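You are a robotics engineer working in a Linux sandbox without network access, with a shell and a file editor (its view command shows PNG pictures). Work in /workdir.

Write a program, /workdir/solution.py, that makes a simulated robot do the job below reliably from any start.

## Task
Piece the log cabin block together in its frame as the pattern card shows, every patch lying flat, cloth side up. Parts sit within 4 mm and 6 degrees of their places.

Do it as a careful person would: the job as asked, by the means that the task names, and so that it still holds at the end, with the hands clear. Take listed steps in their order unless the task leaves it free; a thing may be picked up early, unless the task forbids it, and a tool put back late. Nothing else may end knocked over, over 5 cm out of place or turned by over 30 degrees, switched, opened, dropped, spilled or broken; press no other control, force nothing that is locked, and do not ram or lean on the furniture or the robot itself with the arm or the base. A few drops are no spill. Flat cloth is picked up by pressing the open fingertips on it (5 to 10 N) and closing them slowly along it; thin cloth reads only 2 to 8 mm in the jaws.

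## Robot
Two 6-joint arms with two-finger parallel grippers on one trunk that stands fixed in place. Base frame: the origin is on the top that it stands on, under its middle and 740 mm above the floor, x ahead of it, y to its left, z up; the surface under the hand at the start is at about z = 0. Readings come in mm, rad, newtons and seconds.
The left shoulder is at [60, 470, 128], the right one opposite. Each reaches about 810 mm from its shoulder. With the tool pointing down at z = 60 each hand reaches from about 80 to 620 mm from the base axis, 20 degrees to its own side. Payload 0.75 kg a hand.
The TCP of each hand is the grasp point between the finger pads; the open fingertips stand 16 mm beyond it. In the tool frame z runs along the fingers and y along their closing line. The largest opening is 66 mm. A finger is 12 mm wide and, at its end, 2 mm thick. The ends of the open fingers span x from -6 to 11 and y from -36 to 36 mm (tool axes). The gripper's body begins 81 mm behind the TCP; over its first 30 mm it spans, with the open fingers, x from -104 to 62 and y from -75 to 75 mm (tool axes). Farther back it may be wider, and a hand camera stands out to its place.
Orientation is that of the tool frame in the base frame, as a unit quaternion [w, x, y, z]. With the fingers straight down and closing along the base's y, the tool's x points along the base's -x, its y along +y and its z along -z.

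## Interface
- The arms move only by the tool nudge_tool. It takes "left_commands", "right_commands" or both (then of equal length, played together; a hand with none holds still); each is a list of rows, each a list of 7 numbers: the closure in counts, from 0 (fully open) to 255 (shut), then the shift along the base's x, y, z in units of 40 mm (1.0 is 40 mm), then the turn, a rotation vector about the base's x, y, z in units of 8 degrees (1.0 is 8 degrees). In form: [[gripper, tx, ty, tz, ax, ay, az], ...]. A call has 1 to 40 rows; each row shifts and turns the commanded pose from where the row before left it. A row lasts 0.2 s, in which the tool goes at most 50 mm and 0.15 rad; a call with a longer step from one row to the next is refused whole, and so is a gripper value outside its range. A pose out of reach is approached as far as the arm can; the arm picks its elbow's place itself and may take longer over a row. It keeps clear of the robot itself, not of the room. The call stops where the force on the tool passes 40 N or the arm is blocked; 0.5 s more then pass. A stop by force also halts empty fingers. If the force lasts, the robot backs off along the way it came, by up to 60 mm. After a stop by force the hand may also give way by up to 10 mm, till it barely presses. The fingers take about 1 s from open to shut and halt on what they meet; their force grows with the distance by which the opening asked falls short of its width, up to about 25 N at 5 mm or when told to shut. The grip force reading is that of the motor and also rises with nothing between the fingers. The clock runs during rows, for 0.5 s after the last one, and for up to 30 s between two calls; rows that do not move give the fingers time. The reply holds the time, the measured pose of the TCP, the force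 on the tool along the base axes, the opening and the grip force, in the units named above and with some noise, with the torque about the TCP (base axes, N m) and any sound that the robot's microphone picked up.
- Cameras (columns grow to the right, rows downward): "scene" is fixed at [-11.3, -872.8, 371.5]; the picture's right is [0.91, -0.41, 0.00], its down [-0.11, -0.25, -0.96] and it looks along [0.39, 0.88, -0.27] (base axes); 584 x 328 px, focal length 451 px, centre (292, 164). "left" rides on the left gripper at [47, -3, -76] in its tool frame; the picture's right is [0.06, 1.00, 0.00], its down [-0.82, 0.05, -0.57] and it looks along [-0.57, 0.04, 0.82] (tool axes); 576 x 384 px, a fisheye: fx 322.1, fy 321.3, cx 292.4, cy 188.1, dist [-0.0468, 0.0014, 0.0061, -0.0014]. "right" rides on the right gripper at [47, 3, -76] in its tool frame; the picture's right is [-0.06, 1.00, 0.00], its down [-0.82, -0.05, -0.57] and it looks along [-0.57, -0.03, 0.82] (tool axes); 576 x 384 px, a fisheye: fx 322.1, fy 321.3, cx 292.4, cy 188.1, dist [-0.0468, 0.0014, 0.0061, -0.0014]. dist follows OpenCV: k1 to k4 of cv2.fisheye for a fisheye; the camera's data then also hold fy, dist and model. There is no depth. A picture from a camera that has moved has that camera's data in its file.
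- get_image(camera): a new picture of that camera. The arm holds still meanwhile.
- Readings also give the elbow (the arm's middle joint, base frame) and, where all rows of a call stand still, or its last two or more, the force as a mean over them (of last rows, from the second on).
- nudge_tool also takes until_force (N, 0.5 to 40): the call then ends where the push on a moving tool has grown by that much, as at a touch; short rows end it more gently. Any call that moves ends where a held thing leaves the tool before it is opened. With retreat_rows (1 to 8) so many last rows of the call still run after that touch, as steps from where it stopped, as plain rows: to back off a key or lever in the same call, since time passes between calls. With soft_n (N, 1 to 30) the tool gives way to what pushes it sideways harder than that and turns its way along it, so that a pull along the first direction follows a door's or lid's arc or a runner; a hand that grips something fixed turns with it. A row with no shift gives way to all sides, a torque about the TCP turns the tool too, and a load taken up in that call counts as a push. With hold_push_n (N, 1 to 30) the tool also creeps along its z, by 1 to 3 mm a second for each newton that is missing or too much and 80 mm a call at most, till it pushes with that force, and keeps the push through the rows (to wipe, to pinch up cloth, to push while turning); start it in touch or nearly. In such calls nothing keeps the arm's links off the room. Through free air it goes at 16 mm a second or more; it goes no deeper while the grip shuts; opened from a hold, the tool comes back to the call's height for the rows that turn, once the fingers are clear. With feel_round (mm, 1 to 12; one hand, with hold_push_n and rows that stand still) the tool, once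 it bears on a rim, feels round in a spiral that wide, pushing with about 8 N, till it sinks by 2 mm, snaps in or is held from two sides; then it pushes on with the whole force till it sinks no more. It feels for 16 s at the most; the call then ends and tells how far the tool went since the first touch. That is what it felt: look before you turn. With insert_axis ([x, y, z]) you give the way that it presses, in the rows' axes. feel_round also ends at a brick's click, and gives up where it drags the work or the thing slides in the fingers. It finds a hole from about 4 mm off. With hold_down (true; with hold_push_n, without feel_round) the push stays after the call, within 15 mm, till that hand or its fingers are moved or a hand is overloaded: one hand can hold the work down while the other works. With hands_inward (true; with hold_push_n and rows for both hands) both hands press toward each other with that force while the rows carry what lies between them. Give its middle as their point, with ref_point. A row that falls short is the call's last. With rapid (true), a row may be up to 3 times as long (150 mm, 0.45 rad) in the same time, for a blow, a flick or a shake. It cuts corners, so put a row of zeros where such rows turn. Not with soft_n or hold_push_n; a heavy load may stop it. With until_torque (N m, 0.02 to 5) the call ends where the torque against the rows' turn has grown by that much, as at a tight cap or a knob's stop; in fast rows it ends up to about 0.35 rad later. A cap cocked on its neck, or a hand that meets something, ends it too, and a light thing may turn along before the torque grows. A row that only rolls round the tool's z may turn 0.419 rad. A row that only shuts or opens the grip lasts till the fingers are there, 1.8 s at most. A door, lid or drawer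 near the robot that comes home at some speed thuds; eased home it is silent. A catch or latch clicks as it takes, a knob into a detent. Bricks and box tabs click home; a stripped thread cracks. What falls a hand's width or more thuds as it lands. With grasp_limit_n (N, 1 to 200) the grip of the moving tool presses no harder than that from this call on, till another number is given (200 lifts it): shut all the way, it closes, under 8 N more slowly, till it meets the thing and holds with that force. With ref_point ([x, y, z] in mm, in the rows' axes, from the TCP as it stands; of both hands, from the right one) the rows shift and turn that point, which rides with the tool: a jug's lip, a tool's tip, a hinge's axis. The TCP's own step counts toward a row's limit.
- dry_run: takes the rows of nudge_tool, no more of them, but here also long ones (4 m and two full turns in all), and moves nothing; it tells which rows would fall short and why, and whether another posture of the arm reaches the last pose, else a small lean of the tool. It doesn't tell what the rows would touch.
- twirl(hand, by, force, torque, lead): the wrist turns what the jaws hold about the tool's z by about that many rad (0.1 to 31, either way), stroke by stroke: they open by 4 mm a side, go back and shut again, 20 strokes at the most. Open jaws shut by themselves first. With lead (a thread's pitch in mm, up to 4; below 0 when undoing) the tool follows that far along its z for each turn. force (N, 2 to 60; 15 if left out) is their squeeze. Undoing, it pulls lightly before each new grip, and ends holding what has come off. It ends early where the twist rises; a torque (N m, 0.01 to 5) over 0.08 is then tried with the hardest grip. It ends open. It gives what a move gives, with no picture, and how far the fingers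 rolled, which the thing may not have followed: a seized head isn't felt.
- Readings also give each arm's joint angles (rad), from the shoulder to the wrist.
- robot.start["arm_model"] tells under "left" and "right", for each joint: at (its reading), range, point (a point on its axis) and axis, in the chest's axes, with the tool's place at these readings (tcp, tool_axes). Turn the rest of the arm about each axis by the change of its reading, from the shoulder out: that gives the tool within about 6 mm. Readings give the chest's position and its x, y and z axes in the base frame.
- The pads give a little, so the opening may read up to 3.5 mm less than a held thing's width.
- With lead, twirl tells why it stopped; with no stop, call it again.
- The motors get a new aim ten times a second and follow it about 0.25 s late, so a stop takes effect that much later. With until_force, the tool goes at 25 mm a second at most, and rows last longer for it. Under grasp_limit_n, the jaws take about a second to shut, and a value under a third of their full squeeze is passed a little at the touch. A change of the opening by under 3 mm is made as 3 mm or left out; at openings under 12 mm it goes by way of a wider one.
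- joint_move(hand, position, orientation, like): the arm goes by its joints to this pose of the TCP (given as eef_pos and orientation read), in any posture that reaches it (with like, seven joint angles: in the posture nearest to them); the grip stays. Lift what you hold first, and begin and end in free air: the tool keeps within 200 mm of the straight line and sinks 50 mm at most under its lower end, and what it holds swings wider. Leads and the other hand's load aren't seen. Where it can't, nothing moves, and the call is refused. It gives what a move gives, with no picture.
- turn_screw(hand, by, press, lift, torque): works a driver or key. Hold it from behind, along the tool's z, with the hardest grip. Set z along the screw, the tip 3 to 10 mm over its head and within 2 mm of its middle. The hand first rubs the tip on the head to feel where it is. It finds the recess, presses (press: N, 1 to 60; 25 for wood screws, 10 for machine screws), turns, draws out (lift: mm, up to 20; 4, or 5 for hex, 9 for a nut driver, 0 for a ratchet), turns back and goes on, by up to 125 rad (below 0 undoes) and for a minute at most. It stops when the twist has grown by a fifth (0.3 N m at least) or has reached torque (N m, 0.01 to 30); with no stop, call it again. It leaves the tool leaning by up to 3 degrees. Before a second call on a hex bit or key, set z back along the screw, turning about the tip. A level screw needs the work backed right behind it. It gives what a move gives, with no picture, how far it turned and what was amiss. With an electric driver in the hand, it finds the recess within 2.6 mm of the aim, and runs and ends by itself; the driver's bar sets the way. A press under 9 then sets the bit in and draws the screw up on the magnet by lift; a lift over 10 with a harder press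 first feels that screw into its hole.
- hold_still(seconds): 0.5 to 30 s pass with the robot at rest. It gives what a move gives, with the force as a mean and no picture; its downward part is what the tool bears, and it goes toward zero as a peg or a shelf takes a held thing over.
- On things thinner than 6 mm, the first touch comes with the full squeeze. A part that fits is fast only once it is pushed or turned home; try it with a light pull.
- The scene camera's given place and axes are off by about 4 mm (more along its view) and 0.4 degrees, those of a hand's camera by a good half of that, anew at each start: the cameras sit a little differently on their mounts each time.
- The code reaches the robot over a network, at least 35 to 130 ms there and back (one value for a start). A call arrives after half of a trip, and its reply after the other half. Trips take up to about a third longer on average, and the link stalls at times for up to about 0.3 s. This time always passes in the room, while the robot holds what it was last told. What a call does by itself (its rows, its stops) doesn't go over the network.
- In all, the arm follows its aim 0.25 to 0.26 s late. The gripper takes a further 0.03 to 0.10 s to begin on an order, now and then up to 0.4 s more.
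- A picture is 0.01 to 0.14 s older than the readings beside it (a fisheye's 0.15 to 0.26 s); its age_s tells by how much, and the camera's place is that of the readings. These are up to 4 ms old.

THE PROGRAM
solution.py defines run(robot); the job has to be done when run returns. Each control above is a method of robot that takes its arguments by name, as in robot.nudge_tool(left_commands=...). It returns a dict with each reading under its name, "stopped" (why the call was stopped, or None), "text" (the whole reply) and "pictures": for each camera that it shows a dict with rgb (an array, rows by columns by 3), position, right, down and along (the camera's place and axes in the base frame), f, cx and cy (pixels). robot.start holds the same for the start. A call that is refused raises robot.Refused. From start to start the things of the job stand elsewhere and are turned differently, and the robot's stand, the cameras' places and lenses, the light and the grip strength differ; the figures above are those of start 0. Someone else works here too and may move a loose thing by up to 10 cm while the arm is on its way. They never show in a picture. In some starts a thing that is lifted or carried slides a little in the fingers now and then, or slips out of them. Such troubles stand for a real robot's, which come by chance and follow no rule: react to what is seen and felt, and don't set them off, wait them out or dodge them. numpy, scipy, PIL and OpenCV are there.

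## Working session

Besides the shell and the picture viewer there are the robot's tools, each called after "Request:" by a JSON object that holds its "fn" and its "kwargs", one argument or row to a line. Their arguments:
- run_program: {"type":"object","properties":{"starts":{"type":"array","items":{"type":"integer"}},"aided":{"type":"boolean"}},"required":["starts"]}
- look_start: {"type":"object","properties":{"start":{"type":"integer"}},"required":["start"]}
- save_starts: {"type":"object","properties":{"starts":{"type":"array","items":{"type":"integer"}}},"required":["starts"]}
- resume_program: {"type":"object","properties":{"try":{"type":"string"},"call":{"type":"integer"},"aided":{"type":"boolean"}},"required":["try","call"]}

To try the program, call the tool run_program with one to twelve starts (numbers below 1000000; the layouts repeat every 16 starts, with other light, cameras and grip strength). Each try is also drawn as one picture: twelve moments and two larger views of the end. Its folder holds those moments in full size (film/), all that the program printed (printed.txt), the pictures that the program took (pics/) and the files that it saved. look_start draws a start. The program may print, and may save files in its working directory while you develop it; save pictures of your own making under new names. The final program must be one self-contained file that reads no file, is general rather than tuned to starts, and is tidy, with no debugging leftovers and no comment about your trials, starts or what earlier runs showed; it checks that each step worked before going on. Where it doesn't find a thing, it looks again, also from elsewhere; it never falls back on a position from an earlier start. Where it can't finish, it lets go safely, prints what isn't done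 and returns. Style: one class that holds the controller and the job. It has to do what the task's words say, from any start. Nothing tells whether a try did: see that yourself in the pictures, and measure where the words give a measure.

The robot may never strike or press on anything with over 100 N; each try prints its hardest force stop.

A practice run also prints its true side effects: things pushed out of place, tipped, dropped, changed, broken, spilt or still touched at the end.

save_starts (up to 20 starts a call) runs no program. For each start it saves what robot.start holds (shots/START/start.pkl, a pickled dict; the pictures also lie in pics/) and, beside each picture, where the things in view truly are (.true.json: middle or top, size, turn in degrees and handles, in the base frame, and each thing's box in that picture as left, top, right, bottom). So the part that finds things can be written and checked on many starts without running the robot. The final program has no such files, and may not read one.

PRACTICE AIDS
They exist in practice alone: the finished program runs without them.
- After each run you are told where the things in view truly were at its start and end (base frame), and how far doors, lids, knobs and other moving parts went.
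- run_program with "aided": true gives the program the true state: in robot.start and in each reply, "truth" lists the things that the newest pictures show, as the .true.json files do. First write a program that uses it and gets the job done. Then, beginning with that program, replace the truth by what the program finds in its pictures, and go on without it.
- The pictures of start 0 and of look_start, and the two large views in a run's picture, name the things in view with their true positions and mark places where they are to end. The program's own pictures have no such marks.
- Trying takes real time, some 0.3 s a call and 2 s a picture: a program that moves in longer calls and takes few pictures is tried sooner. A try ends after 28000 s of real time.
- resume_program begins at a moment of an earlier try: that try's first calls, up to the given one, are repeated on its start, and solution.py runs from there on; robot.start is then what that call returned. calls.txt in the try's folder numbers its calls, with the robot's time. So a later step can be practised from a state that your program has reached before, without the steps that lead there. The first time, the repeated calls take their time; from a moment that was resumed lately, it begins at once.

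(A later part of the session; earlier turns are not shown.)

```bash
cd /workdir; cat src/d_find.py
```

```text
    # ----------------------------------------------------------------- finding

    def overhead(self, view, height):
        """The picture laid out on a level plane: its places, their colours and which are in sight."""
        camera = self.camera(view)
        grid = GRAIN * (np.indices((SPAN, SPAN))[::-1].transpose(1, 2, 0) - (SPAN - 1) / 2)
        places = np.dstack([camera[0][:2] + grid, np.full((SPAN, SPAN), height)])
        pixels = project(view.lens, camera, places)
        seen = sample(view.hidden, pixels, borderValue=1) == 0
        seen &= np.linalg.norm(grid, axis=-1) < min(1.4 * (camera[0][2] - height), GRAIN * SPAN / 2)
        return places, sample(cv2.GaussianBlur(view.image, (0, 0), 0.7), pixels), seen

    def sight_frame(self, view):
        """How well a square of dark bars stands out in a picture, and its pose."""
        places, colours, seen = self.overhead(view, THICK)
        beside, middle = round((OUTER - INNER) / GRAIN) + 3, round((OUTER + INNER) / 2 / GRAIN)
        sightings = []
        for yaw in np.radians(range(-45, 45, 3)):
            light, score = turned(log_colour(colours).mean(-1), yaw), 0
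            for across in np.eye(2, dtype=int):
                ridge = np.minimum(moved_by(light, *beside * across), moved_by(light, *-beside * across)) - light
                ridge = np.clip(ridge / 0.4, 0, 1) * turned(seen, yaw)
                bars = np.sqrt(np.abs(cv2.blur(ridge, tuple(np.where(across, 3, 2 * middle).tolist()))))
                score = score + (moved_by(bars, *middle * across) + moved_by(bars, *-middle * across)) / 4
            place = turned(places, yaw).reshape(-1, 3)[score.argmax()]
            sightings.append((score.max(), (place * [1.0, 1, 0], about_z(yaw))))
        return min(sightings, key=lambda sighting: -sighting[0])

    def on_bracket(self, places):
        near, far = np.sort(np.abs(carry(invert(self.frame.pose), places)[:, :2])).T
        return (near > BRACKET[0]) & (far > OUTER) & (far < BRACKET[1])

    def taken(self, view, places, colours):
        """From 0 to 1: how surely these places show a known thing, or have no room for a patch."""
        origin, boxes = self.camera(view)[0], self.boxes()
        first, _, distance = cast(origin, places - origin, boxes)
        due = np.array([box.colour for box in boxes])[first] * view.table
        standing = np.array([box.body is not None and box.colour is not FLOOR_COLOUR for box in boxes])[first]
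        foot = np.min([np.hypot(*(places - arm.shoulder)[:, :2].T) for arm in self.arms], axis=0) < FOOT
        no_room = (distance < 1 + 12 / (origin[2] - places[:, 2])) | foot | (np.abs(places[:, 1]) > TABLE_REACH)
        return np.max([no_room, 0.5 * standing * (1 - unlikeness(colours, due)), 0.3 * self.on_bracket(places)], axis=0)

    def sight_patches(self, view, patches, height):
        """For each patch, how unlike its top the likeliest place at this height is, and the pose."""
        places, colours, seen = self.overhead(view, height - BEVEL[2])
        seen = cv2.erode(seen.astype(np.uint8), cv2.getStructuringElement(cv2.MORPH_ELLIPSE, (11, 11))) > 0
        inner = cv2.blur(colours, (6, 6))[seen]
        wrong = np.zeros((len(patches), SPAN, SPAN), np.float32)
        if seen.any():
            wrong[:, seen] = 2 * np.maximum([unlikeness(inner, patch.colour * view.table) for patch in patches],
                                            self.taken(view, places[seen], inner))
        best = [(np.inf, None)] * len(patches)
        for yaw in np.radians(range(0, 180, 4)):
            image, visible, steps = turned(colours, yaw), turned(seen, yaw) > 0.99, []
            for band, across in (((9, 1), (0, 1)), ((1, 7), (1, 0))):
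                mean = log_colour(cv2.blur(image, band))
                step = moved_by(mean, *across) - moved_by(mean, *np.negative(across))
                steps.append(np.sqrt(np.einsum("ijc,ijc->ij", step, step)))
            for i, patch in enumerate(patches):
                due = float(np.clip(0.5 * np.linalg.norm(np.log(patch.colour)), 0.06, 0.12))
                side, end = (cv2.exp(step / -due) for step in steps)
                cells = turned(wrong[i], yaw) + 0.6 * (moved_by(side, 0, 5) + moved_by(side, 0, -5))
                cells[~visible] = 1.5
                middles = range(5 - 5 * patch.cells, 5 * patch.cells, 10)
                cost = sum(moved_by(cells, middle) for middle in middles) / patch.cells
                for middle, outward in ((middles[0], -5), (middles[-1], 5)):
                    cost += moved_by(np.where(visible, 0.5 * moved_by(end, outward), 0.4), middle)
                if cost.min() < best[i][0]:
                    x, y, _ = turned(places, yaw).reshape(-1, 3)[cost.argmin()]
                    best[i] = cost.min(), lying(x, y, yaw, height - THICK)
        return best

    def sight_card(self, view, feet):
        """Among cards standing at these places (x, y, yaw), the one most like a log cabin block."""
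        camera, image = self.camera(view), cv2.blur(view.image, (7, 7))
        across = np.add.outer(range(-3, 4), (-0.33, 0.33)).ravel()
        cells = np.array(list(itertools.product(across, across, (0,))))
        points = cells * DRAWING_CELL + np.r_[DRAWING_AT, 0]
        cards = [compose((np.array([x, y, 0]), about_z(yaw) @ about_y(-CARD_SLOPE)), (CARD_HALF * [1, 0, 0], np.eye(3)))
                 for x, y, yaw in feet]
        pixels = project(view.lens, camera, np.array([carry(card, points) for card in cards]))
        hidden = sample(view.hidden, pixels, borderValue=1) > 0
        costs = np.array([np.where(hidden, 0.6, sample(unlikeness(image, patch.colour * view.table), pixels))
                          for patch in self.patches])
        best = SimpleNamespace(cost=np.inf)
        for quarter, sense in itertools.product(range(4), (-1, 1)):
            slots = log_cabin(quarter, sense)
            covers = [(np.abs((cells * PITCH - [x, y, 0]) @ about_z(yaw)) < patch.half).all(1)
                      for (x, y, yaw), patch in zip(slots, self.patches)]
            fits = costs @ np.array(covers, np.float32).T
            twins = [np.flatnonzero([patch.cells == length for patch in self.patches]) for length in range(1, 8)]
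            choices = [np.array([fits[order, :, twin].sum(0) for order in (twin, twin[::-1])]) for twin in twins]
            total = sum(choice.min(0) for choice in choices) / len(cells)
            i = total.argmin()
            if total[i] < best.cost:
                order = np.concatenate([twin[::1 - 2 * choice[:, i].argmin()] for twin, choice in zip(twins, choices)])
                best = SimpleNamespace(cost=total[i], foot=feet[i], card=cards[i], hidden=hidden[i].mean(),
                                       slots=[slots[k] for k in order])
        return best

    def calibrate(self, arm):
        """Find the frame, and learn the arm's errors from views all round it."""
        side, has_tips, known = np.sign(arm.shoulder[1]), False, self.frame.pose
        middle = np.array([350.0, 0, 0]) if known is None else known[0]
        for heading, (x, y) in itertools.product((-1.0, 0.7), ((0, 0), (0, 140), (0, -140), (-130, 0))):
            view = self.snap(self.face([arm], middle + [x, y, 0], 380, side * heading, 0.3))
            has_tips = has_tips or self.find_fingertips(view)
            score, pose = self.sight_frame(view)
            if has_tips and score > 0.6:
                if known is None:
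                    self.put(self.frame, pose, (40, 40, 0.1, 0.001, 0.001, 0.2))
                fit = self.match(view, pose)
                if self.confirms(fit, self.frame):
                    break
                self.frame.pose = known
        else:
            raise Trouble(f"the {arm.name} camera does not find the frame")
        self.keep(fit)
        for heading, slant in ((0.7, 0.3), (-2.6, 0.4), (2.1, 0.0)):
            fit = self.match(self.snap(self.face([arm], self.frame.pose[0], 300, side * heading, slant)))
            if self.confirms(fit, self.frame):
                self.keep(fit)
        return view.table

    def read_card(self, arm, table):
        """Find the pattern card behind the frame, and read each patch's slot from its drawing."""
        def best_card(point, feet):
            view = self.snap(self.face([arm], point, 430, 0, 0.9))
            view.table = table
            foot = self.sight_card(view, feet).foot
            near = itertools.product(range(-12, 13, 3), range(-12, 13, 3), np.radians(range(-6, 7, 2)))
            return self.sight_card(view, foot + np.array(list(near)))

        for ahead, aside in itertools.product((300, 220), (0, 150, -150)):
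            x, y, _ = self.frame.pose[0] + [ahead, aside, 0]
            feet = list(itertools.product(np.arange(x - 220, x + 60, 12), np.arange(y - 220, y + 220, 12),
                                          np.radians(range(-24, 25, 8))))
            best = best_card(np.array([x, y + DRAWING_AT[1], 100]), feet)
            if best.cost < 0.55 and best.hidden > 0.03:
                best = best_card(carry(best.card, np.r_[DRAWING_AT, 0]), feet)
            if best.cost < 0.35 and best.hidden < 0.2:
                self.card = best.card
                for patch, slot in zip(self.patches, best.slots):
                    patch.slot = slot
                return
        raise Trouble("the pattern card is not found")

    @staticmethod
    def freedom(patch):
        """How a patch that has fallen or been pushed may be off, in its own axes."""
        return np.array([3, 3, 4, 0.2, 5 / patch.half[0], min(0.15, 3 / patch.half[0])])

    def scan(self, patches, point, distance, heading, limit):
        """Look at a point; take up the patches that show plainly, and note the others' likely places."""
        missing = [patch for patch in reversed(patches) if patch.pose is None]
        if not missing:
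            return
        view = self.snap(self.face(self.arms, point, distance, heading))
        bases = (0,) if all(patch.last is None for patch in missing) else (0, FLOOR, 17, FLOOR + THICK)
        sightings = zip(*(self.sight_patches(view, missing, base + THICK) for base in bases))
        for patch, options in zip(missing, sightings):
            cost, pose = min(options, key=lambda option: option[0])
            if cost < 1.55:
                patch.hints.append((cost, pose))
            if cost < limit and self.heights(pose[0][None], patch)[0] < pose[0][2] + 3:
                patch.unsure = patch.last is not None
                self.put(patch, pose, self.freedom(patch) if patch.unsure else 3 * RESTING)
        fit = self.match(view)
        mistaken = [patch for patch in missing if patch.pose is not None and not self.confirms(fit, patch)]
        for patch in mistaken:
            patch.pose = None
        self.keep(self.match(view) if mistaken else fit)

    def find(self, patches):
        """Search where patches were last and then the whole table, and look closer at what is like one."""
        lasts = [patch.last[:2] for patch in patches if patch.last is not None]
        for heading, places in itertools.product((None, 0.0, 2.1, -2.1), (lasts, STATIONS)):
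            for x, y in places:
                self.scan(patches, np.array([x, y, THICK]), 380 if places is STATIONS else 300, heading, 0.3)
            for patch in reversed(patches):
                hints, patch.hints = sorted(patch.hints, key=lambda hint: hint[0]), []
                for _, (position, axes) in hints[:3]:
                    along = yaw_of(axes) + np.pi * (axes[0, 0] < 0) + (heading or 0)
                    self.scan([patch], position, 200 + patch.half[0], along, 1.0)
                patch.hints = []
            if all(patch.pose is not None for patch in patches):
                return
        raise Trouble("not found: " + ", ".join(patch.name for patch in patches if patch.pose is None))

    def flat_pose(self, patch):
        """The patch's pose if it lies flat on what is under its middle, else None."""
        position, axes = patch.pose
        flat = lying(*position[:2], yaw_of(axes), self.heights(position[None], patch)[0])
        ends = corners(patch.half)
        return flat if np.abs(carry(patch.pose, ends) - carry(flat, ends))[:, 2].max() < 4 else None

    def measure(self, patch):
        """Look at a patch from where the hand is and from other sides, to learn how it lies."""
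        self.loosen(patch, self.freedom(patch))
        self.look(self.active)
        heading, found = heading_of(self.tool(self.active)), 0
        for step in (2.3, -2.3, 0):
            arm = self.face(self.arms, patch.pose[0], 150 + 1.3 * patch.half[0], heading + step, 0.45)
            if self.confirms(self.look(arm), patch):
                flat, found = self.flat_pose(patch), found + 1
                if flat is not None:
                    rows = np.arange(len(self.doubt))[patch.index][2:5]
                    gain = self.doubt[:, rows] @ np.linalg.inv(self.doubt[np.ix_(rows, rows)]
                                                               + np.diag(RESTING[2:5] ** 2))
                    self.keep(SimpleNamespace(change=gain @ twist_to(patch.pose, flat)[2:5],
                                              doubt=self.doubt - gain @ self.doubt[rows]))
                if flat is not None or found == 2:
                    patch.unsure = False
                    return
        self.lose(patch, "is not where it should be")
```

```bash
cd /workdir; cat src/e_job.py
```

```text
    # ---------------------------------------------------------------- planning

    def heights(self, points, without):
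        """The height of whatever lies at these places, one patch left out."""
        above = np.r_[points[:, :2].mean(0), 1e5]
        directions = np.c_[points[:, :2], np.full(len(points), THICK)] - above
        directions /= np.linalg.norm(directions, axis=1, keepdims=True)
        boxes = [box for box in self.boxes() if box.body is not without]
        heights = above[2] + directions[:, 2] * cast(above, directions, boxes)[2]
        return heights + BEVEL[2] * (heights > FLOOR + 2)

    def finger_room(self, pose, opening, patch):
        """How far the fingers, from shut on a patch to this opening, keep above everything else."""
        section = [(y, TIP[2]) for y in np.linspace(WIDTH / 2 + 0.5, opening / 2 + 3, 6)]
        section += [(opening / 2 + 3 + up / 2, TIP[2] - up) for up in (8, 16, 32)]
        points = carry(pose, np.array([(x, side * y, z) for x in (-5, 0, 4, 8, 13) for y, z in section
                                       for side in (-1, 1)]))
        return (points[:, 2] - self.heights(points, patch)).min()

    @staticmethod
    def holds(patch):
        """Ways to hold a patch: their cost, the opening and the tool's pose in the patch's axes."""
        alongs = [along for along in (0, -12, 12, -24, 24) if abs(along) < patch.half[0] - 12]
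        grips = ((0, 46, GRIP_DEPTH), (1.5, 35, GRIP_DEPTH), (4, 35, GRIP_DEPTH - 3))
        for lean, along, (cost, opening, depth) in itertools.product(np.radians(range(-25, 26, 5)), alongs, grips):
            axes = tool_axes(0, lean)
            tip = np.array([along, 0, THICK / 2 - depth + 2 * abs(np.sin(lean))])
            yield SimpleNamespace(cost=cost + (lean / 0.26) ** 2 + (along / 15) ** 2, opening=opening,
                                  pose=(tip - axes @ TIP, axes))

    def stance(self, arm, patch, pose, hold, taking):
        """The strain of holding a patch so at a pose, and the easiest of its look-alike turns."""
        options = [(np.inf, 0)]
        for spin in np.arange(0, 2 * np.pi - 0.1, np.pi / 2 if patch.cells == 1 else np.pi):
            tool = compose(spun(pose, spin), hold.pose)
            strain = self.strain(arm, tool, 6)
            if strain < np.inf and not (taking and self.finger_room(tool, hold.opening, patch) < 1):
                options.append((strain, spin))
        return min(options)

    def cheapest(self, arm, patch, start, goals):
        """For each goal, the arm's cheapest way to move the patch there from the start."""
        takes = [(hold, *self.stance(arm, patch, start, hold, start is patch.pose)) for hold in self.holds(patch)]
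        takes.sort(key=lambda take: take[0].cost + take[1])
        for goal in goals:
            best = SimpleNamespace(cost=np.inf)
            for hold, strain, spin in takes:
                if hold.cost + strain >= best.cost or np.linalg.norm(goal[0] - arm.shoulder) > 700:
                    break
                end_strain, end_spin = self.stance(arm, patch, goal, hold, False)
                if hold.cost + strain + end_strain < best.cost:
                    best = SimpleNamespace(cost=hold.cost + strain + end_strain, arm=arm, hold=hold, spin=spin,
                                           goal=spun(goal, end_spin), final=True)
            yield best

    def surroundings(self, patch, pose):
        """The heights under a patch at this pose and round it, as far as the fingers need room."""
        reach = patch.half[:2] + [9, 17]
        points = carry(pose, np.array(list(itertools.product(
            np.linspace(-reach[0], reach[0], 4 + 2 * patch.cells), np.linspace(-reach[1], reach[1], 5), (0,)))))
        return np.maximum(self.heights(points, patch), FLOOR * self.on_bracket(points))

    def free_spots(self, patch):
        """Poses near the middle at which the patch can be put down."""
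        middle = self.frame.pose[0]
        for x, y, yaw in itertools.product(range(-200, 161, 20), range(-160, 161, 20),
                                           np.radians((0, 60, 90, 120))):
            pose = lying(middle[0] + x, middle[1] + y, yaw)
            if abs(pose[0][1]) < 150:
                heights = self.surroundings(patch, pose)
                if np.ptp(heights) < 1 and heights.max() < FLOOR + 1:
                    yield raised(pose, heights.mean())

    def slot_pose(self, patch):
        return compose(self.frame.pose, lying(*patch.slot, FLOOR))

    def plan(self, patch):
        """A patch's next move: to its slot, or first to where the other arm can take it; or None."""
        slot = self.slot_pose(patch)
        moves = [next(self.cheapest(arm, patch, patch.pose, [slot])) for arm in self.arms]
        if min(move.cost for move in moves) > 3:
            spots = list(self.free_spots(patch))
            onward = np.min([[move.cost for move in self.cheapest(arm, patch, slot, spots)]
                             for arm in self.arms], axis=0)
            for arm in self.arms:
                for move, rest in zip(self.cheapest(arm, patch, patch.pose, spots), onward):
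                    move.cost, move.final = move.cost + rest + 3, False
                    moves.append(move)
        best = min(moves, key=lambda move: move.cost)
        return best if best.cost < np.inf else None

    def in_frame(self, pose):
        return compose(invert(self.frame.pose), pose)

    @staticmethod
    def outward(patch):
        """The step by which a patch is to lie outside its slot, to leave room in the middle."""
        place, half = np.array(patch.slot[:2]), np.abs(about_z(patch.slot[2]) @ patch.half)[:2]
        rounds = np.round(np.abs(place) / PITCH).astype(int)
        return np.sign(place) * np.take(OUTWARD, rounds) * (half < PITCH / 2)

    def way_in(self, patch, axes):
        """Where a patch goes down between its neighbours, and where it is then to lie."""
        place = np.array(patch.slot[:2])
        half = np.abs(about_z(patch.slot[2]) @ patch.half)[:2]
        low, high = half - INNER, INNER - half
        for other in self.patches:
            if other is not patch and other.pose is not None:
                points = carry(self.in_frame(other.pose), corners(other.half))[:, :2]
                first, last = points.min(0), points.max(0)
                for axis, across in ((0, 1), (1, 0)):
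                    if max(first[across] - place[across], place[across] - last[across]) < half[across] - 6:
                        if first[axis] + last[axis] < 2 * place[axis]:
                            low[axis] = max(low[axis], last[axis] + half[axis])
                        else:
                            high[axis] = min(high[axis], first[axis] - half[axis])
        wish = np.where(high - low < 10, (low + high) / 2, place + self.outward(patch))
        yaw = np.pi / 2 * round((yaw_of(axes) - yaw_of(self.frame.pose[1])) / (np.pi / 2))
        poses = []
        for gap, stray in ((3.0, 4.0), (0.3, 2.2)):
            gap = np.minimum(gap, (high - low) / 2)
            x, y = np.clip(np.clip(wish, low + gap, high - gap), place - stray, place + stray)
            poses.append(compose(self.frame.pose, lying(x, y, yaw, FLOOR)))
        return poses

    def misplacement(self, patch):
        """How far a patch is shifted (in the frame's axes) and turned from its slot."""
        position, axes = self.in_frame(patch.pose)
        period = np.pi / 2 if patch.cells == 1 else np.pi
        return position[:2] - patch.slot[:2], abs(wrap(yaw_of(axes) - patch.slot[2], period))

    def seated(self, patch):
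        """Whether a patch is known to lie flat in its slot."""
        if patch.pose is None or patch.unsure or patch.holder:
            return False
        (shift, angle), flat = self.misplacement(patch), self.flat_pose(patch)
        return flat is not None and flat[0][2] < THICK + 1 and np.hypot(*shift) < 3.3 and angle < np.radians(4.5)

    def leaves_room(self, patch):
        """Whether a seated patch lies far enough out for those that are still to come inside it."""
        (shift, angle), outward = self.misplacement(patch), self.outward(patch)
        wanted = np.hypot(*outward)
        lack = wanted - shift @ outward / wanted + angle * patch.half[0] if wanted else 0
        return lack < 1.7 or patch.cells == 1 or patch.tries > 3 or any(
            self.seated(other) for other in self.patches if other.cells < patch.cells)

    # ---------------------------------------------------------------- handling

    def pick(self, patch, move):
        """Look at a patch closely, bring the fingers down round it and take it."""
        arm = move.arm

        def grip_pose(above):
            return compose(spun(patch.pose, move.spin), raised(move.hold.pose, above))

        def check(doubt):
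            self.loosen(patch, doubt * RESTING)
            fit = self.match(self.snap(arm))
            if not self.confirms(fit, patch):
                self.lose(patch, "is not where it was")
            self.keep(fit)

        self.face([arm], patch.pose[0], 160 + patch.half[0], heading_of(grip_pose(0)), 0.5)
        check(2.0)
        arm.grip = self.closure(move.hold.opening)
        self.travel(arm, self.within_reach(arm, grip_pose(GRIP_DEPTH + 20)))
        check(0.7)
        margin = min(3, (move.hold.opening - WIDTH) / 2 - 2)
        self.settle(arm, grip_pose(GRIP_DEPTH + 6), 0.7 * margin, 3, tries=3)
        patch.unsure = True
        if not (self.settle(arm, grip_pose(0), 1.5, 0.7, tries=4) or self.settle(arm, grip_pose(0), 3, 1.8, tries=0)):
            raise Trouble(f"the fingers do not get down round the {patch.name} patch")
        self.set_opening(arm, 0)
        opening = arm.opening
        if abs(opening - WIDTH + 1.5) > 4:
            self.set_opening(arm, move.hold.opening)
            raise Trouble(f"the fingers closed to {opening} mm on the {patch.name} patch")
        position, axes = compose(invert(self.tool(arm)), spun(patch.pose, move.spin))
        position[1] = 0
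        self.put(patch, (position, about_y(np.arctan2(-axes[2, 0], axes[0, 0]))), (1, 0.6, 0.5, 0.02, 0.02, 0.015))
        patch.holder, arm.load = arm, patch

    def watch(self, patch, doubt):
        """Measure how a patch sits in the fingers; it may have slid."""
        view = self.snap(patch.holder)
        for wider in (doubt, 4, 9):
            self.loosen(patch, wider * HELD)
            fit = self.match(view)
            if self.confirms(fit, patch):
                return self.keep(fit)
        raise Trouble(f"the {patch.name} patch is not seen in the fingers")

    @staticmethod
    def holding(patch, pose, lift):
        """The tool's pose that has the held patch so high over a pose."""
        return compose(raised(pose, lift), invert(patch.pose))

    def bring_over(self, patch, pose):
        self.travel(patch.holder, self.within_reach(patch.holder, self.holding(
            patch, pose, CARRY_HEIGHT + THICK / 2 - pose[0][2])))

    def let_go(self, patch):
        """Open the fingers a little and draw them up."""
        arm, (position, axes) = patch.holder, self.pose_of(patch)
        patch.holder = arm.load = None
        self.put(patch, lying(*position[:2], yaw_of(axes), self.heights(position[None], patch)[0]), RESTING)
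        self.set_opening(arm, WIDTH + 7)
        self.glide(arm, raised(self.tool(arm), 14))
        arm.grip = 0
        self.rise(arm)

    def set_down(self, patch, pose):
        """Put the held patch down at a free spot."""
        self.bring_over(patch, pose)
        self.settle(patch.holder, self.holding(patch, pose, 12), 3, 3, tries=2)
        self.settle(patch.holder, self.holding(patch, pose, 1.5), 3, 1.5, tries=2)
        self.let_go(patch)

    def lay(self, patch, goal):
        """Let the held patch into its slot: a long one with one end first, up to the wall there."""
        arm, slide = patch.holder, 2.5 * (patch.cells > 2)
        entry, rest = self.way_in(patch, goal[1])

        def tipped(end, along, lift, rise=0.0):
            pivot, axes = patch.half * [end, 0, -1], about_y(end * rise / (2 * patch.half[0]))
            return self.holding(patch, compose(entry, (pivot - axes @ pivot + [end * along, 0, 0], axes)), lift)

        end = min((1, -1), key=lambda end: self.strain(arm, tipped(end, 0, 0, THICK), 0))
        self.bring_over(patch, entry)
        for doubt, margin in ((2.0, 1.5), (0.8, 0.7)):
            self.watch(patch, doubt)
            entry, rest = self.way_in(patch, goal[1])
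            self.settle(arm, tipped(end, -slide, THICK + 4), margin, 2, tries=5)
        lift = max(1.2, 1.5 - self.finger_room(self.holding(patch, rest, 0), WIDTH + 7, patch))
        if slide:
            for along, rise in ((-slide, THICK + 3 - lift), (slide, THICK + 3 - lift), (slide, 0)):
                self.glide(arm, tipped(end, along, lift, rise), learn=False)
        else:
            self.settle(arm, tipped(end, 0, lift), 2.5, 2, tries=2)
        self.settle(arm, self.holding(patch, rest, lift), 0.7, 1.2, tries=4)
        self.let_go(patch)
        for other in self.patches:
            if self.seated(other):
                self.loosen(other, 0.5 * RESTING / [1, 1, 5, 1, 1, other.cells])

    def drag(self, patch, point, shift):
        """Press the shut fingertips on a point of a patch's top and draw it along."""
        def pressing(axes, step):
            return point + step - axes @ TIP, axes

        options = [(self.strain(arm, pressing(axes, 0), 6) + (lean / 0.26) ** 2 + (arm is not self.active)
                    + 0.2 * abs(wrap(yaw - heading_of(self.tool(arm)), 2 * np.pi)), arm, axes)
                   for arm in self.arms for yaw in np.radians(range(0, 360, 30))
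                   for lean in np.radians(range(-20, 21, 10)) for axes in [tool_axes(yaw, lean)]]
        cost, arm, axes = min(options, key=lambda option: option[0])
        if cost == np.inf:
            raise Trouble(f"no hand reaches the {patch.name} patch")
        self.take_turn(arm)
        self.travel(arm, self.within_reach(arm, pressing(axes, [0, 0, 35])))
        self.look(arm)
        self.set_opening(arm, 0)
        self.settle(arm, pressing(axes, [0, 0, 5]), 1.5, 1.5, tries=3)
        patch.unsure = True
        start = self.tool(arm)[0]
        for step in ([0, 0, -4], np.r_[shift * (1 + 1 / np.hypot(*shift)), -4]):
            self.glide(arm, pressing(axes, step), learn=False)
        patch.pose = shifted(patch.pose, np.r_[(self.tool(arm)[0] - start)[:2], 0, 0, 0, 0])
        self.glide(arm, raised(self.tool(arm), 12), learn=False)
        arm.grip = 0
        self.rise(arm)

    def ease_in(self, patch):
        """Draw a patch that lies a little off, or is caught on an edge, into its slot."""
        points = np.outer((0, -0.7, 0.7), [patch.half[0] - 13, 0, 0]) + [0, 0, THICK / 2]
        tops = carry(patch.pose, points)
        shifts = (carry(self.way_in(patch, patch.pose[1])[1], points) - tops)[:, :2]
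        if self.flat_pose(patch) is None:
            downhill = patch.pose[1][:2, 2]
            return self.drag(patch, tops[0], shifts[0] + 2.5 * downhill / np.hypot(*downhill))
        worst = np.argmax(np.hypot(*shifts.T) + [1, 0, 0])
        self.drag(patch, tops[worst], shifts[worst])

    def ease_out(self, patch):
        """Draw a patch that the fingers cannot get round toward free room."""
        shifts = [about_z(angle)[:2, 0] * 18 for angle in np.radians(range(0, 360, 30))]
        shift = min(shifts, key=lambda shift: self.surroundings(
            patch, shifted(patch.pose, np.r_[shift, 0, 0, 0, 0])).sum())
        self.drag(patch, carry(patch.pose, patch.half * [0, 0, 1]), shift)
```

```bash
cd /workdir; cat src/f_main.py src/x_dev1.py src/x_run2.py
```

```text
    # ----------------------------------------------------------------- the job

    def free_hands(self):
        """After a trouble: put down what is still held, and lift the fingers clear."""
        for arm in self.arms:
            patch = arm.load
            if patch:
                hold = SimpleNamespace(pose=invert(patch.pose))
                spots = [(*self.stance(arm, patch, spot, hold, False), spot) for spot in self.free_spots(patch)]
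                strain, spin, spot = min(spots, key=lambda option: option[0], default=(np.inf, 0, None))
                if strain == np.inf:
                    position, axes = self.pose_of(patch)
                    spot = lying(*position[:2], yaw_of(axes), self.surroundings(patch, (position, axes)).max())
                self.set_down(patch, spun(spot, spin))
            self.rise(arm)

    def advance(self, patch):
        """Take the next step that brings a patch nearer to lying in its slot."""
        if patch.pose is None:
            self.find([patch])
        elif not patch.unsure:
            shift, angle = self.misplacement(patch)
            near = np.hypot(*shift) < 10 and angle < 0.2 and patch.pose[0][2] < FLOOR + THICK + 5
            move = None if near and (self.flat_pose(patch) or patch.tries % 2) else self.plan(patch)
            if move is None:
                (self.ease_in if near else self.ease_out)(patch)
            else:
                self.pick(patch, move)
                (self.lay if move.final else self.set_down)(patch, move.goal)
        if patch.unsure:
            self.measure(patch)

    def sew(self):
        """Work on the outermost patch that is not in place, till none is left."""
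        while True:
            todo = [patch for patch in reversed(self.patches)
                    if patch.tries < 16 and not (self.seated(patch) and self.leaves_room(patch))]
            if not todo:
                return
            todo[0].tries += 1
            with reported():
                self.free_hands()
                self.advance(todo[0])

    def inspect(self):
        """Look the block over from two sides; a patch that shows in neither view is in doubt."""
        laid, fits = [patch for patch in self.patches if self.seated(patch)], []
        for patch in laid:
            self.loosen(patch, RESTING)
        for heading in (0.8, -0.8):
            fits.append(self.look(self.face(self.arms, self.frame.pose[0] + [0, 0, THICK], 300, heading, 0.3)))
        for patch in laid:
            patch.unsure = not any(self.confirms(fit, patch) for fit in fits)
        return all(self.seated(patch) for patch in laid)

    def run(self):
        left, right = self.arms
        with reported():
            self.read_card(left, self.calibrate(left))
            self.calibrate(right)
            with reported():
                self.find(self.patches)
            for _ in range(3):
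                self.sew()
                if self.inspect():
                    break
        for step in (self.free_hands, self.free_hands, lambda: self.park(left), lambda: self.park(right)):
            with reported():
                step()
        undone = [patch.name for patch in self.patches if not self.seated(patch)]
        print("Not in place: " + ", ".join(undone) if undone else "The block is pieced together.")


# ---- development harness
import pickle, copy, traceback, builtins
np.set_printoptions(suppress=True, linewidth=200, precision=2)
ORDER = "red cream yellow green teal pink white blue purple orange beige brown black".split()
LOG = open('say.txt', 'w')


def print(*a):
    builtins.print(*a)
    builtins.print('PRINT', *a, file=LOG, flush=True)


class Spy:
    def __init__(self, robot):
        self.r, self.start, self.truth, self.t, self.n = robot, robot.start, {}, 0, 0
        self.note(robot.start)

    def note(self, reply):
        if 'truth' in reply:
            self.truth.update({t['name'].split()[0]: t for t in reply['truth']})
        self.t = reply.get('t', self.t)
        if reply.get('stopped'):
            builtins.print('STOP', reply['stopped'], file=LOG)
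        self.reply = reply if 'left_contact_force' in reply else getattr(self, 'reply', None)
        return reply

    def __getattr__(self, name):
        if name == 'reply':
            raise AttributeError
        def call(**kw):
            self.n += 1
            return self.note(getattr(self.r, name)(**kw))
        return call


def sup(fit):
    return ' '.join(k[:3] + ':' + ''.join('-' if s is None else str(min(9, int(s * 10))) for s in v) for k, v in sorted(fit.support.items()))


class Dev(Quilter):
    def __init__(self, robot):
        super().__init__(Spy(robot))
        self.record = []

    def say(self, *a):
        builtins.print('[%.0f #%d]' % (self.robot.t, self.robot.n), *a, file=LOG, flush=True)

    def snap(self, arm):
        view = super().snap(arm)
        state = copy.deepcopy({k: v for k, v in self.__dict__.items() if k in ('arms', 'frame', 'patches', 'doubt', 'card', 'active')})
        picture = dict(view.lens); picture['rgb'] = cv2.imencode('.png', picture['rgb'])[1]
        self.record.append(dict(n=self.robot.n, arm=arm.name, picture=picture, state=state, truth=dict(self.robot.truth)))
        return view

    def match(self, view, frame_seen=None):
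        fit = super().match(view, frame_seen)
        d = twist_to(self.camera(view), camera_pose(view.arm, view.joints, view.arm.errors + fit.change[view.arm.index]))
        self.say('match', view.arm.name[0], 'dcam', d[:3].round(1), (d[3:] * 1e3).round(0), sup(fit))
        return fit

    def keep(self, fit):
        super().keep(fit)
        self.record[-1]['after'] = dict(errors=[a.errors.copy() for a in self.arms], poses={b.name: b.pose for b in [self.frame, *self.patches]})
        return fit

    def compare(self, what, patch):
        t = self.robot.truth.get(patch.name)
        if patch.pose is None:
            return self.say(what, patch.name, 'unknown', t)
        pose = self.pose_of(patch)
        n = pose[1][:, 2]
        text = 'est %s yaw %.1f tilt %.1f' % (pose[0].round(1), np.degrees(yaw_of(pose[1])), np.degrees(np.arccos(n[2])))
        if patch.holder:
            text += ' held %s' % patch.pose[0].round(1)
        elif patch.slot is not None and np.hypot(*self.misplacement(patch)[0]) < 30:
            text += ' off %s' % self.misplacement(patch)[0].round(1)
        if t:
            text += ' | true %s %s tilt %s err %s' % (t['centre'], t['yaw'], t['tilt'], (pose[0] - t['centre']).round(1))
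        self.say(what, patch.name, text)

    def watch(self, patch, doubt):
        super().watch(patch, doubt)
        self.compare('WATCH', patch)

    def measure(self, patch):
        try:
            super().measure(patch)
        finally:
            self.compare('MEASURED', patch)

    def find(self, patches):
        super().find(patches)
        for p in patches:
            self.compare('FOUND', p)

    def sight_patches(self, view, patches, height):
        best = super().sight_patches(view, patches, height)
        self.say('  sight', height, ' '.join('%s %.2f%s' % (p.name[:3], c, pose[0][:2].round()) for p, (c, pose) in zip(patches, best) if c < 1.55))
        return best

    def sight_card(self, view, feet):
        b = super().sight_card(view, feet)
        self.say('  card %.2f hidden %.2f' % (b.cost, b.hidden), np.round(b.foot, 2), all(np.allclose(s, dict(zip(ORDER, log_cabin(3, 1)))[p.name]) for s, p in zip(b.slots, self.patches)))
        return b

    def plan(self, patch):
        t = time.process_time()
        move = super().plan(patch)
        if move:
            self.say('====', patch.name, move.arm.name, 'cost %.1f' % move.cost, 'final', move.final, 'lean %.0f' % np.degrees(np.arcsin(move.hold.pose[1][0, 2])), move.hold.pose[0], move.hold.opening, move.goal[0].round(), '%.1fs' % (time.process_time() - t))
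        else:
            self.say('====', patch.name, 'no plan')
        return move

    def drag(self, patch, point, shift):
        self.say('DRAG', patch.name, point, shift)
        super().drag(patch, point, shift)

    def settle(self, arm, pose, level=0.6, height=1.2, tries=6, learn=True):
        self.trace = []
        try:
            ok = super().settle(arm, pose, level, height, tries, learn)
            self.say('  settle', ok, ' '.join(self.trace))
        finally:
            self.trace = None
        return ok

    trace = None

    def glide(self, arm, pose, learn=True):
        super().glide(arm, pose, learn)
        d = twist_to(pose, self.tool(arm))
        if self.trace is not None:
            self.trace.append('(%.1f %.1f %.1f|%.0f)' % (*d[:3], 1e3 * d[5]))
        elif not learn:
            self.say('  glide', d[:3].round(1), (1e3 * d[3:]).round(), self.robot.reply.get(arm.name + '_contact_force'))

    def travel(self, arm, goal):
        super().travel(arm, goal)
        d = twist_to(tool_pose(arm, goal, arm.errors), self.tool(arm))
        self.say('  travel', arm.name[0], self.tool(arm)[0].round(0), 'err', d[:3].round(1), (d[3:] * 1e3).round(0))

    def save(self):
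        pickle.dump(self.record, open('log.pkl', 'wb'))
        for p in self.patches:
            self.compare('END', p)


def run(robot):
    q = Dev(robot)
    try:
        q.run()
    except Exception:
        print(traceback.format_exc())
    finally:
        q.save()
```

Request:
{"fn": "run_program", "kwargs": {
  "starts": [0,4,7],
  "aided": true
}}

```text
start 0: the program ran to its end; ended at 3687 s after 1579 calls; force stops 0; side effects: none; picture: runs/010_start0/film.png
truly, at the start (base frame, mm): red patch square middle [516.0, -73.0, 9.0], turned -160.0 degrees; cream patch square middle [390.0, -148.0, 9.0], turned 84.0 degrees; yellow patch strip middle [220.0, 389.0, 9.0], turned 78.0 degrees; green patch strip middle [499.0, -381.0, 9.0], turned -113.0 degrees; teal patch strip middle [531.0, -273.0, 9.0], turned -98.0 degrees; pink patch strip middle [525.0, 365.0, 9.0], turned -39.0 degrees; white patch strip middle [439.0, -254.0, 9.0], turned 38.0 degrees; blue patch strip middle [372.0, 520.0, 9.0], turned -153.0 degrees; purple patch strip middle [531.0, 208.0, 9.0], turned 91.0 degrees; orange patch strip middle [256.0, -180.0, 9.0], turned -30.0 degrees; beige patch strip middle [363.0, 319.0, 9.0], turned -30.0 degrees; brown patch strip middle [269.0, -359.0, 9.0], turned 177.0 degrees; black patch strip middle [261.0, 176.0, 9.0], turned 2.0 degrees; block frame middle [360.0, 5.0, 9.0], turned -90.0 degrees; pattern card middle [676.0, 16.0, 133.0], turned -90.0 degrees
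truly, at the end (base frame, mm): red patch square middle [362.0, 6.0, 17.0], turned -180.0 degrees; cream patch square middle [360.0, -22.0, 17.0], turned 90.0 degrees; yellow patch strip middle [390.0, -10.0, 17.0], turned -90.0 degrees; green patch strip middle [375.0, 35.0, 17.0], turned 0.0 degrees; teal patch strip middle [331.0, 5.0, 17.0], turned 90.0 degrees; pink patch strip middle [359.0, -53.0, 17.0], turned 0.0 degrees; white patch strip middle [419.0, -9.0, 17.0], turned -90.0 degrees; blue patch strip middle [376.0, 62.0, 17.0], turned -180.0 degrees; purple patch strip middle [304.0, 4.0, 17.0], turned 90.0 degrees; orange patch strip middle [361.0, -81.0, 17.0], turned 0.0 degrees; beige patch strip middle [446.0, -9.0, 17.0], turned -90.0 degrees; brown patch strip middle [288.0, -364.0, 9.0], turned -177.0 degrees; black patch strip middle [276.0, 4.0, 17.0], turned -90.0 degrees
the brown patch slipped out of the fingers
the brown patch is not where it should be
the brown patch is not where it should be
the brown patch is not where it should be
the brown patch is not where it should be
the brown patch is not where it should be
the brown patch is not where it should be
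the brown patch is not where it should be
the brown patch is not where it should be
not found: brown
the brown patch is not where it should be
not found: brown
the brown patch is not where it should be
the brown patch is not where it should be
the brown patch is not where it should be
the brown patch is not where it should be
the beige patch is not seen in the fingers
Not in place: brown

start 4: the program ran to its end; ended at 971 s after 557 calls; force stops 0; side effects: none; picture: runs/010_start4/film.png
truly, at the start (base frame, mm): red patch square middle [269.0, 434.0, 9.0], turned 37.0 degrees; cream patch square middle [467.0, -151.0, 9.0], turned -58.0 degrees; yellow patch strip middle [549.0, 300.0, 9.0], turned -172.0 degrees; green patch strip middle [520.0, -265.0, 9.0], turned -102.0 degrees; teal patch strip middle [369.0, -218.0, 9.0], turned 9.0 degrees; pink patch strip middle [412.0, 345.0, 9.0], turned 80.0 degrees; white patch strip middle [248.0, -190.0, 9.0], turned -19.0 degrees; blue patch strip middle [316.0, 311.0, 9.0], turned 113.0 degrees; purple patch strip middle [437.0, 494.0, 9.0], turned 63.0 degrees; orange patch strip middle [209.0, -348.0, 9.0], turned 122.0 degrees; beige patch strip middle [206.0, 302.0, 9.0], turned 64.0 degrees; brown patch strip middle [182.0, -34.0, 9.0], turned 72.0 degrees; black patch strip middle [417.0, 201.0, 9.0], turned 9.0 degrees; block frame middle [360.0, 5.0, 9.0], turned -90.0 degrees; pattern card middle [657.0, 14.0, 133.0], turned -90.0 degrees
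truly, at the end (base frame, mm): red patch square middle [361.0, 3.0, 17.0], turned -90.0 degrees; cream patch square middle [360.0, -26.0, 17.0], turned -91.0 degrees; yellow patch strip middle [390.0, -10.0, 17.0], turned 90.0 degrees; green patch strip middle [373.0, 32.0, 17.0], turned -179.0 degrees; teal patch strip middle [330.0, 4.0, 17.0], turned 90.0 degrees; pink patch strip middle [361.0, -54.0, 17.0], turned 0.0 degrees; white patch strip middle [418.0, -10.0, 17.0], turned -90.0 degrees; blue patch strip middle [375.0, 61.0, 17.0], turned 180.0 degrees; purple patch strip middle [303.0, 3.0, 17.0], turned -90.0 degrees; orange patch strip middle [360.0, -81.0, 17.0], turned 0.0 degrees; beige patch strip middle [446.0, -9.0, 17.0], turned -90.0 degrees; brown patch strip middle [374.0, 89.0, 17.0], turned -180.0 degrees; black patch strip middle [276.0, 4.0, 17.0], turned -90.0 degrees
the beige patch is not seen in the fingers
the green patch is not where it should be
The block is pieced together.

start 7: the program ran to its end; ended at 792 s after 439 calls; force stops 0; side effects: none; picture: runs/010_start7/film.png
truly, at the start (base frame, mm): red patch square middle [494.0, 160.0, 9.0], turned 143.0 degrees; cream patch square middle [464.0, -189.0, 9.0], turned 92.0 degrees; yellow patch strip middle [310.0, 458.0, 9.0], turned 78.0 degrees; green patch strip middle [514.0, -395.0, 9.0], turned -1.0 degrees; teal patch strip middle [401.0, -273.0, 9.0], turned 163.0 degrees; pink patch strip middle [287.0, 365.0, 9.0], turned -20.0 degrees; white patch strip middle [253.0, -185.0, 9.0], turned -20.0 degrees; blue patch strip middle [602.0, 263.0, 9.0], turned 6.0 degrees; purple patch strip middle [444.0, 368.0, 9.0], turned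 -106.0 degrees; orange patch strip middle [381.0, -387.0, 9.0], turned -48.0 degrees; beige patch strip middle [297.0, 305.0, 9.0], turned 2.0 degrees; brown patch strip middle [190.0, -308.0, 9.0], turned -162.0 degrees; black patch strip middle [309.0, 216.0, 9.0], turned -25.0 degrees; block frame middle [360.0, 5.0, 9.0], turned -90.0 degrees; pattern card middle [670.0, -47.0, 133.0], turned -98.0 degrees
truly, at the end (base frame, mm): red patch square middle [361.0, 5.0, 17.0], turned 90.0 degrees; cream patch square middle [361.0, -24.0, 17.0], turned 90.0 degrees; yellow patch strip middle [391.0, -9.0, 17.0], turned 90.0 degrees; green patch strip middle [373.0, 34.0, 17.0], turned 179.0 degrees; teal patch strip middle [331.0, 5.0, 17.0], turned -90.0 degrees; pink patch strip middle [361.0, -53.0, 17.0], turned -180.0 degrees; white patch strip middle [418.0, -8.0, 17.0], turned -90.0 degrees; blue patch strip middle [375.0, 63.0, 17.0], turned 180.0 degrees; purple patch strip middle [303.0, 4.0, 17.0], turned -90.0 degrees; orange patch strip middle [361.0, -81.0, 17.0], turned 0.0 degrees; beige patch strip middle [446.0, -7.0, 17.0], turned 90.0 degrees; brown patch strip middle [161.0, 22.0, 9.0], turned -89.0 degrees; black patch strip middle [275.0, 5.0, 17.0], turned -90.0 degrees
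the right arm finds no free way
the right arm finds no free way
the right arm finds no free way
the right arm finds no free way
the right arm finds no free way
the right arm finds no free way
the right arm finds no free way
the right arm finds no free way
the right arm finds no free way
the right arm finds no free way
the right arm finds no free way
the right arm finds no free way
the right arm finds no free way
the right arm finds no free way
the right arm finds no free way
the right arm finds no free way
the blue patch is not where it was
the cream patch is not where it should be
Not in place: brown
```

View /workdir/runs/010_start4/film.png

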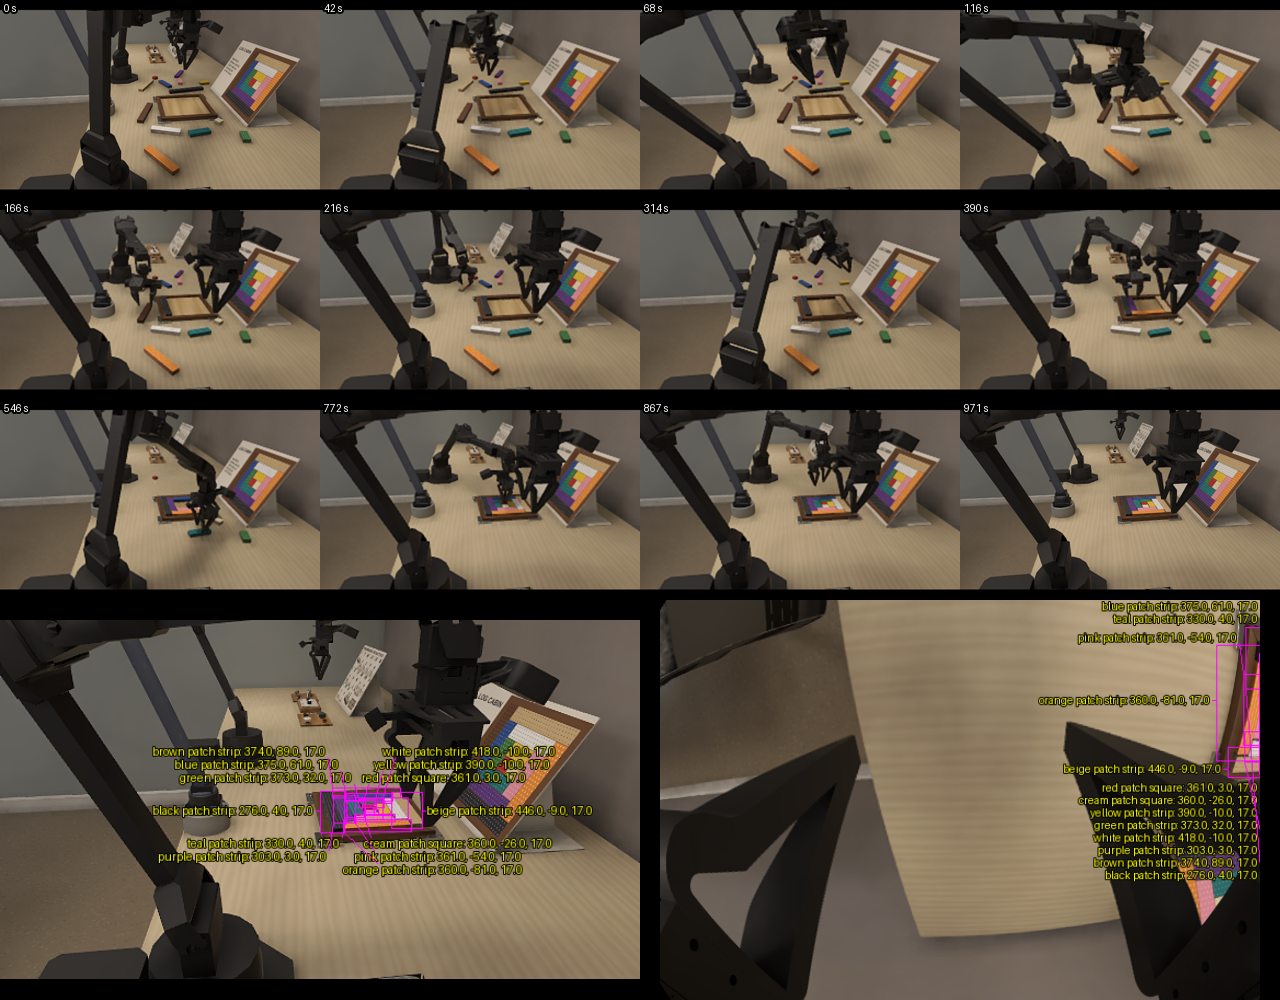

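```bash
cd /workdir; grep -n -m1 'slipped' runs/010_start0/say.txt; grep -v 'settle\|travel' runs/010_start0/say.txt | sed -n 55,130p | cut -c1-220
```

```text
100:PRINT the brown patch slipped out of the fingers
[127 #59]   glide [1.2 1.3 1.9] [ 5. -2. -2.] [1.9, -4.4, -1.2]
[132 #64] match l dcam [0.1 0.4 0. ] [-0. -1.  0.] bla:84-9 bro:99-- cre:9-9- fra:8888 gre:-8-- ora:8988 whi:98--
[137 #66] match l dcam [0.7 2.3 0.4] [-3.  2.  1.] bla:887- bro:8--- fra:8888 ora:8888 pin:99-- pur:88-- red:9789
[137 #66] MEASURED black est [273.7   6.5  17.2] yaw -89.5 tilt 0.1 off [-0.7  0.8] | true [275.0, 5.0, 17.0] -90.0 tilt 0 err [-1.3  1.5  0.2]
[137 #66] ==== brown right cost 3.0 final False lean 0 [ 4.   0.  16.7] 46 [178.   6.   9.] 1.2s
[146 #69] match r dcam [0.9 0.1 0.4] [-2. -1. -0.] bro:8893 fra:8697 gre:9989 ora:88-8 tea:98-9 whi:9999
[149 #71] match r dcam [ 0.5 -0.4  0. ] [-0. -1. -1.] bro:889- gre:9889 ora:-8-- tea:987-
STOP stopped in row 6 (right hand): the held thing left the tool; the commanded pose is now the measured one
PRINT the brown patch slipped out of the fingers
[160 #79]   sight 18.0 
[160 #79]   sight 26.0 
[160 #79]   sight 35.0 bro 1.32[249. -39.]
[160 #79]   sight 44.0 bro 1.37[250. -41.]
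[160 #79] match r dcam [ 0.7 -0.3 -0.6] [ 2.  1. -2.] bla:77-9 fra:8888 gre:9999 ora:8888 tea:9899 whi:9759
[167 #81]   sight 18.0 bro 1.29[ 289. -340.]
[167 #81]   sight 26.0 bro 1.36[ 295. -329.]
[167 #81]   sight 35.0 bro 1.38[ 290. -317.]
[167 #81]   sight 44.0 bro 1.07[565.  -6.]
[167 #81] match r dcam [ 0.6  0.  -0.2] [-0.  1. -1.] bla:76-8 cre:--9- fra:8888 ora:8899 whi:999-
[172 #83]   sight 18.0 
[172 #83]   sight 26.0 bro 1.35[301.  23.]
[172 #83]   sight 35.0 bro 1.08[469. -32.]
[172 #83]   sight 44.0 bro 1.20[466. -34.]
[172 #83] match r dcam [ 0.9 -1.9 -0.3] [ 3.  3. -1.] bla:689- cre:9995 fra:5885 gre:8698 ora:998- red:8858 tea:7587 whi:9998
[176 #85]   sight 18.0 
[176 #85]   sight 26.0 bro 1.42[301. -53.]
[176 #85]   sight 35.0 bro 1.20[ 391. -113.]
[176 #85]   sight 44.0 bro 1.16[ 396. -122.]
[176 #85] match r dcam [ 0.7 -0.9 -0.1] [-0.  3. -4.] bla:88-9 cre:9998 fra:8888 gre:4899 tea:2879 whi:89-9
[181 #87]   sight 18.0 bro 1.19[ 668. -175.]
[181 #87]   sight 26.0 bro 1.13[ 659. -178.]
[181 #87]   sight 35.0 bro 1.16[ 654. -177.]
[181 #87]   sight 44.0 bro 1.10[ 651. -177.]
[181 #87] match r dcam [0.3 0.2 0.4] [ 1. -2. -1.] cre:9989 fra:88-8 ora:8889 tea:88-8 whi:9899
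[186 #89]   sight 18.0 
[186 #89]   sight 26.0 
[186 #89]   sight 35.0 
[186 #89]   sight 44.0 bro 1.50[ 564. -117.]
[186 #89] match r dcam [ 0.1 -0.1  0.2] [-0. -1. -0.] ora:-88- tea:9889 whi:9989
[192 #91]   sight 18.0 
[192 #91]   sight 26.0 bro 1.46[370. -91.]
[192 #91]   sight 35.0 bro 1.11[451.  14.]
[192 #91]   sight 44.0 bro 1.14[443.  10.]
[192 #91] match r dcam [ 0.4  0.  -0.1] [-2.  2.  2.] bla:88-7 cre:9999 fra:8887 ora:8897 pur:-8-- red:--89 tea:98-- whi:9989
[197 #93]   sight 18.0 
[197 #93]   sight 26.0 bro 1.40[371.  94.]
[197 #93]   sight 35.0 bro 1.02[374. 100.]
[197 #93]   sight 44.0 bro 0.88[565. -93.]
[197 #93] match r dcam [0.3 0.3 0.6] [ 2.  2. -1.] bla:--9- fra:7888 pin:99-- pur:9889 red:9889 tea:---4 yel:988-
[205 #96]   sight 18.0 bro 1.26[387. 135.]
[205 #96]   sight 26.0 bro 1.30[390. 140.]
[205 #96]   sight 35.0 bro 0.89[387. 132.]
[205 #96]   sight 44.0 bro 1.26[465.  60.]
[205 #96] match l dcam [0.3 0.2 0.2] [ 0.  1. -1.] bei:688- bla:-5-- blu:8898 fra:5888 pin:8798 red:-8--
[210 #98]   sight 18.0 
[210 #98]   sight 26.0 
[210 #98]   sight 35.0 bro 1.54[ 282. -137.]
[210 #98]   sight 44.0 bro 1.51[ 286. -129.]
[210 #98] match l dcam [ 0.4  0.9 -0.3] [-1.  1.  0.] bei:8688 bla:7699 fra:8888 ora:88-- pin:9898 pur:9896 yel:7878
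[216 #100]   sight 18.0 
[216 #100]   sight 26.0 
[216 #100]   sight 35.0 bro 1.38[384. 135.]
[216 #100]   sight 44.0 bro 1.38[379. 141.]
[216 #100] match l dcam [-0.2  0.1  0.1] [ 2. -0.  0.] bei:-6-8 blu:8889 fra:8888 pur:989- yel:8898
[222 #102]   sight 18.0 
[222 #102]   sight 26.0 
[222 #102]   sight 35.0 bro 1.15[447.   8.]
[222 #102]   sight 44.0 bro 1.15[359. 118.]
[222 #102] match l dcam [ 0.6 -1.1 -0.4] [ 2.  2. -1.] bei:-98- bla:887- fra:8888 pur:98-- red:98-- yel:-8--
[230 #105]   sight 18.0 
[230 #105]   sight 26.0 bro 1.47[300. -15.]
[230 #105]   sight 35.0 bro 1.12[ 393. -112.]
[230 #105]   sight 44.0 bro 1.13[ 581. -117.]
[230 #105] match r dcam [-0.9  0.2  0.1] [-1. -0. -0.] bla:87-9 cre:-983 fra:8898 pin:89-- pur:--99 red:8879 tea:---7
[239 #108]   sight 18.0 bro 1.52[ 253. -141.]
[239 #108]   sight 26.0 bro 1.52[ 251. -133.]
```

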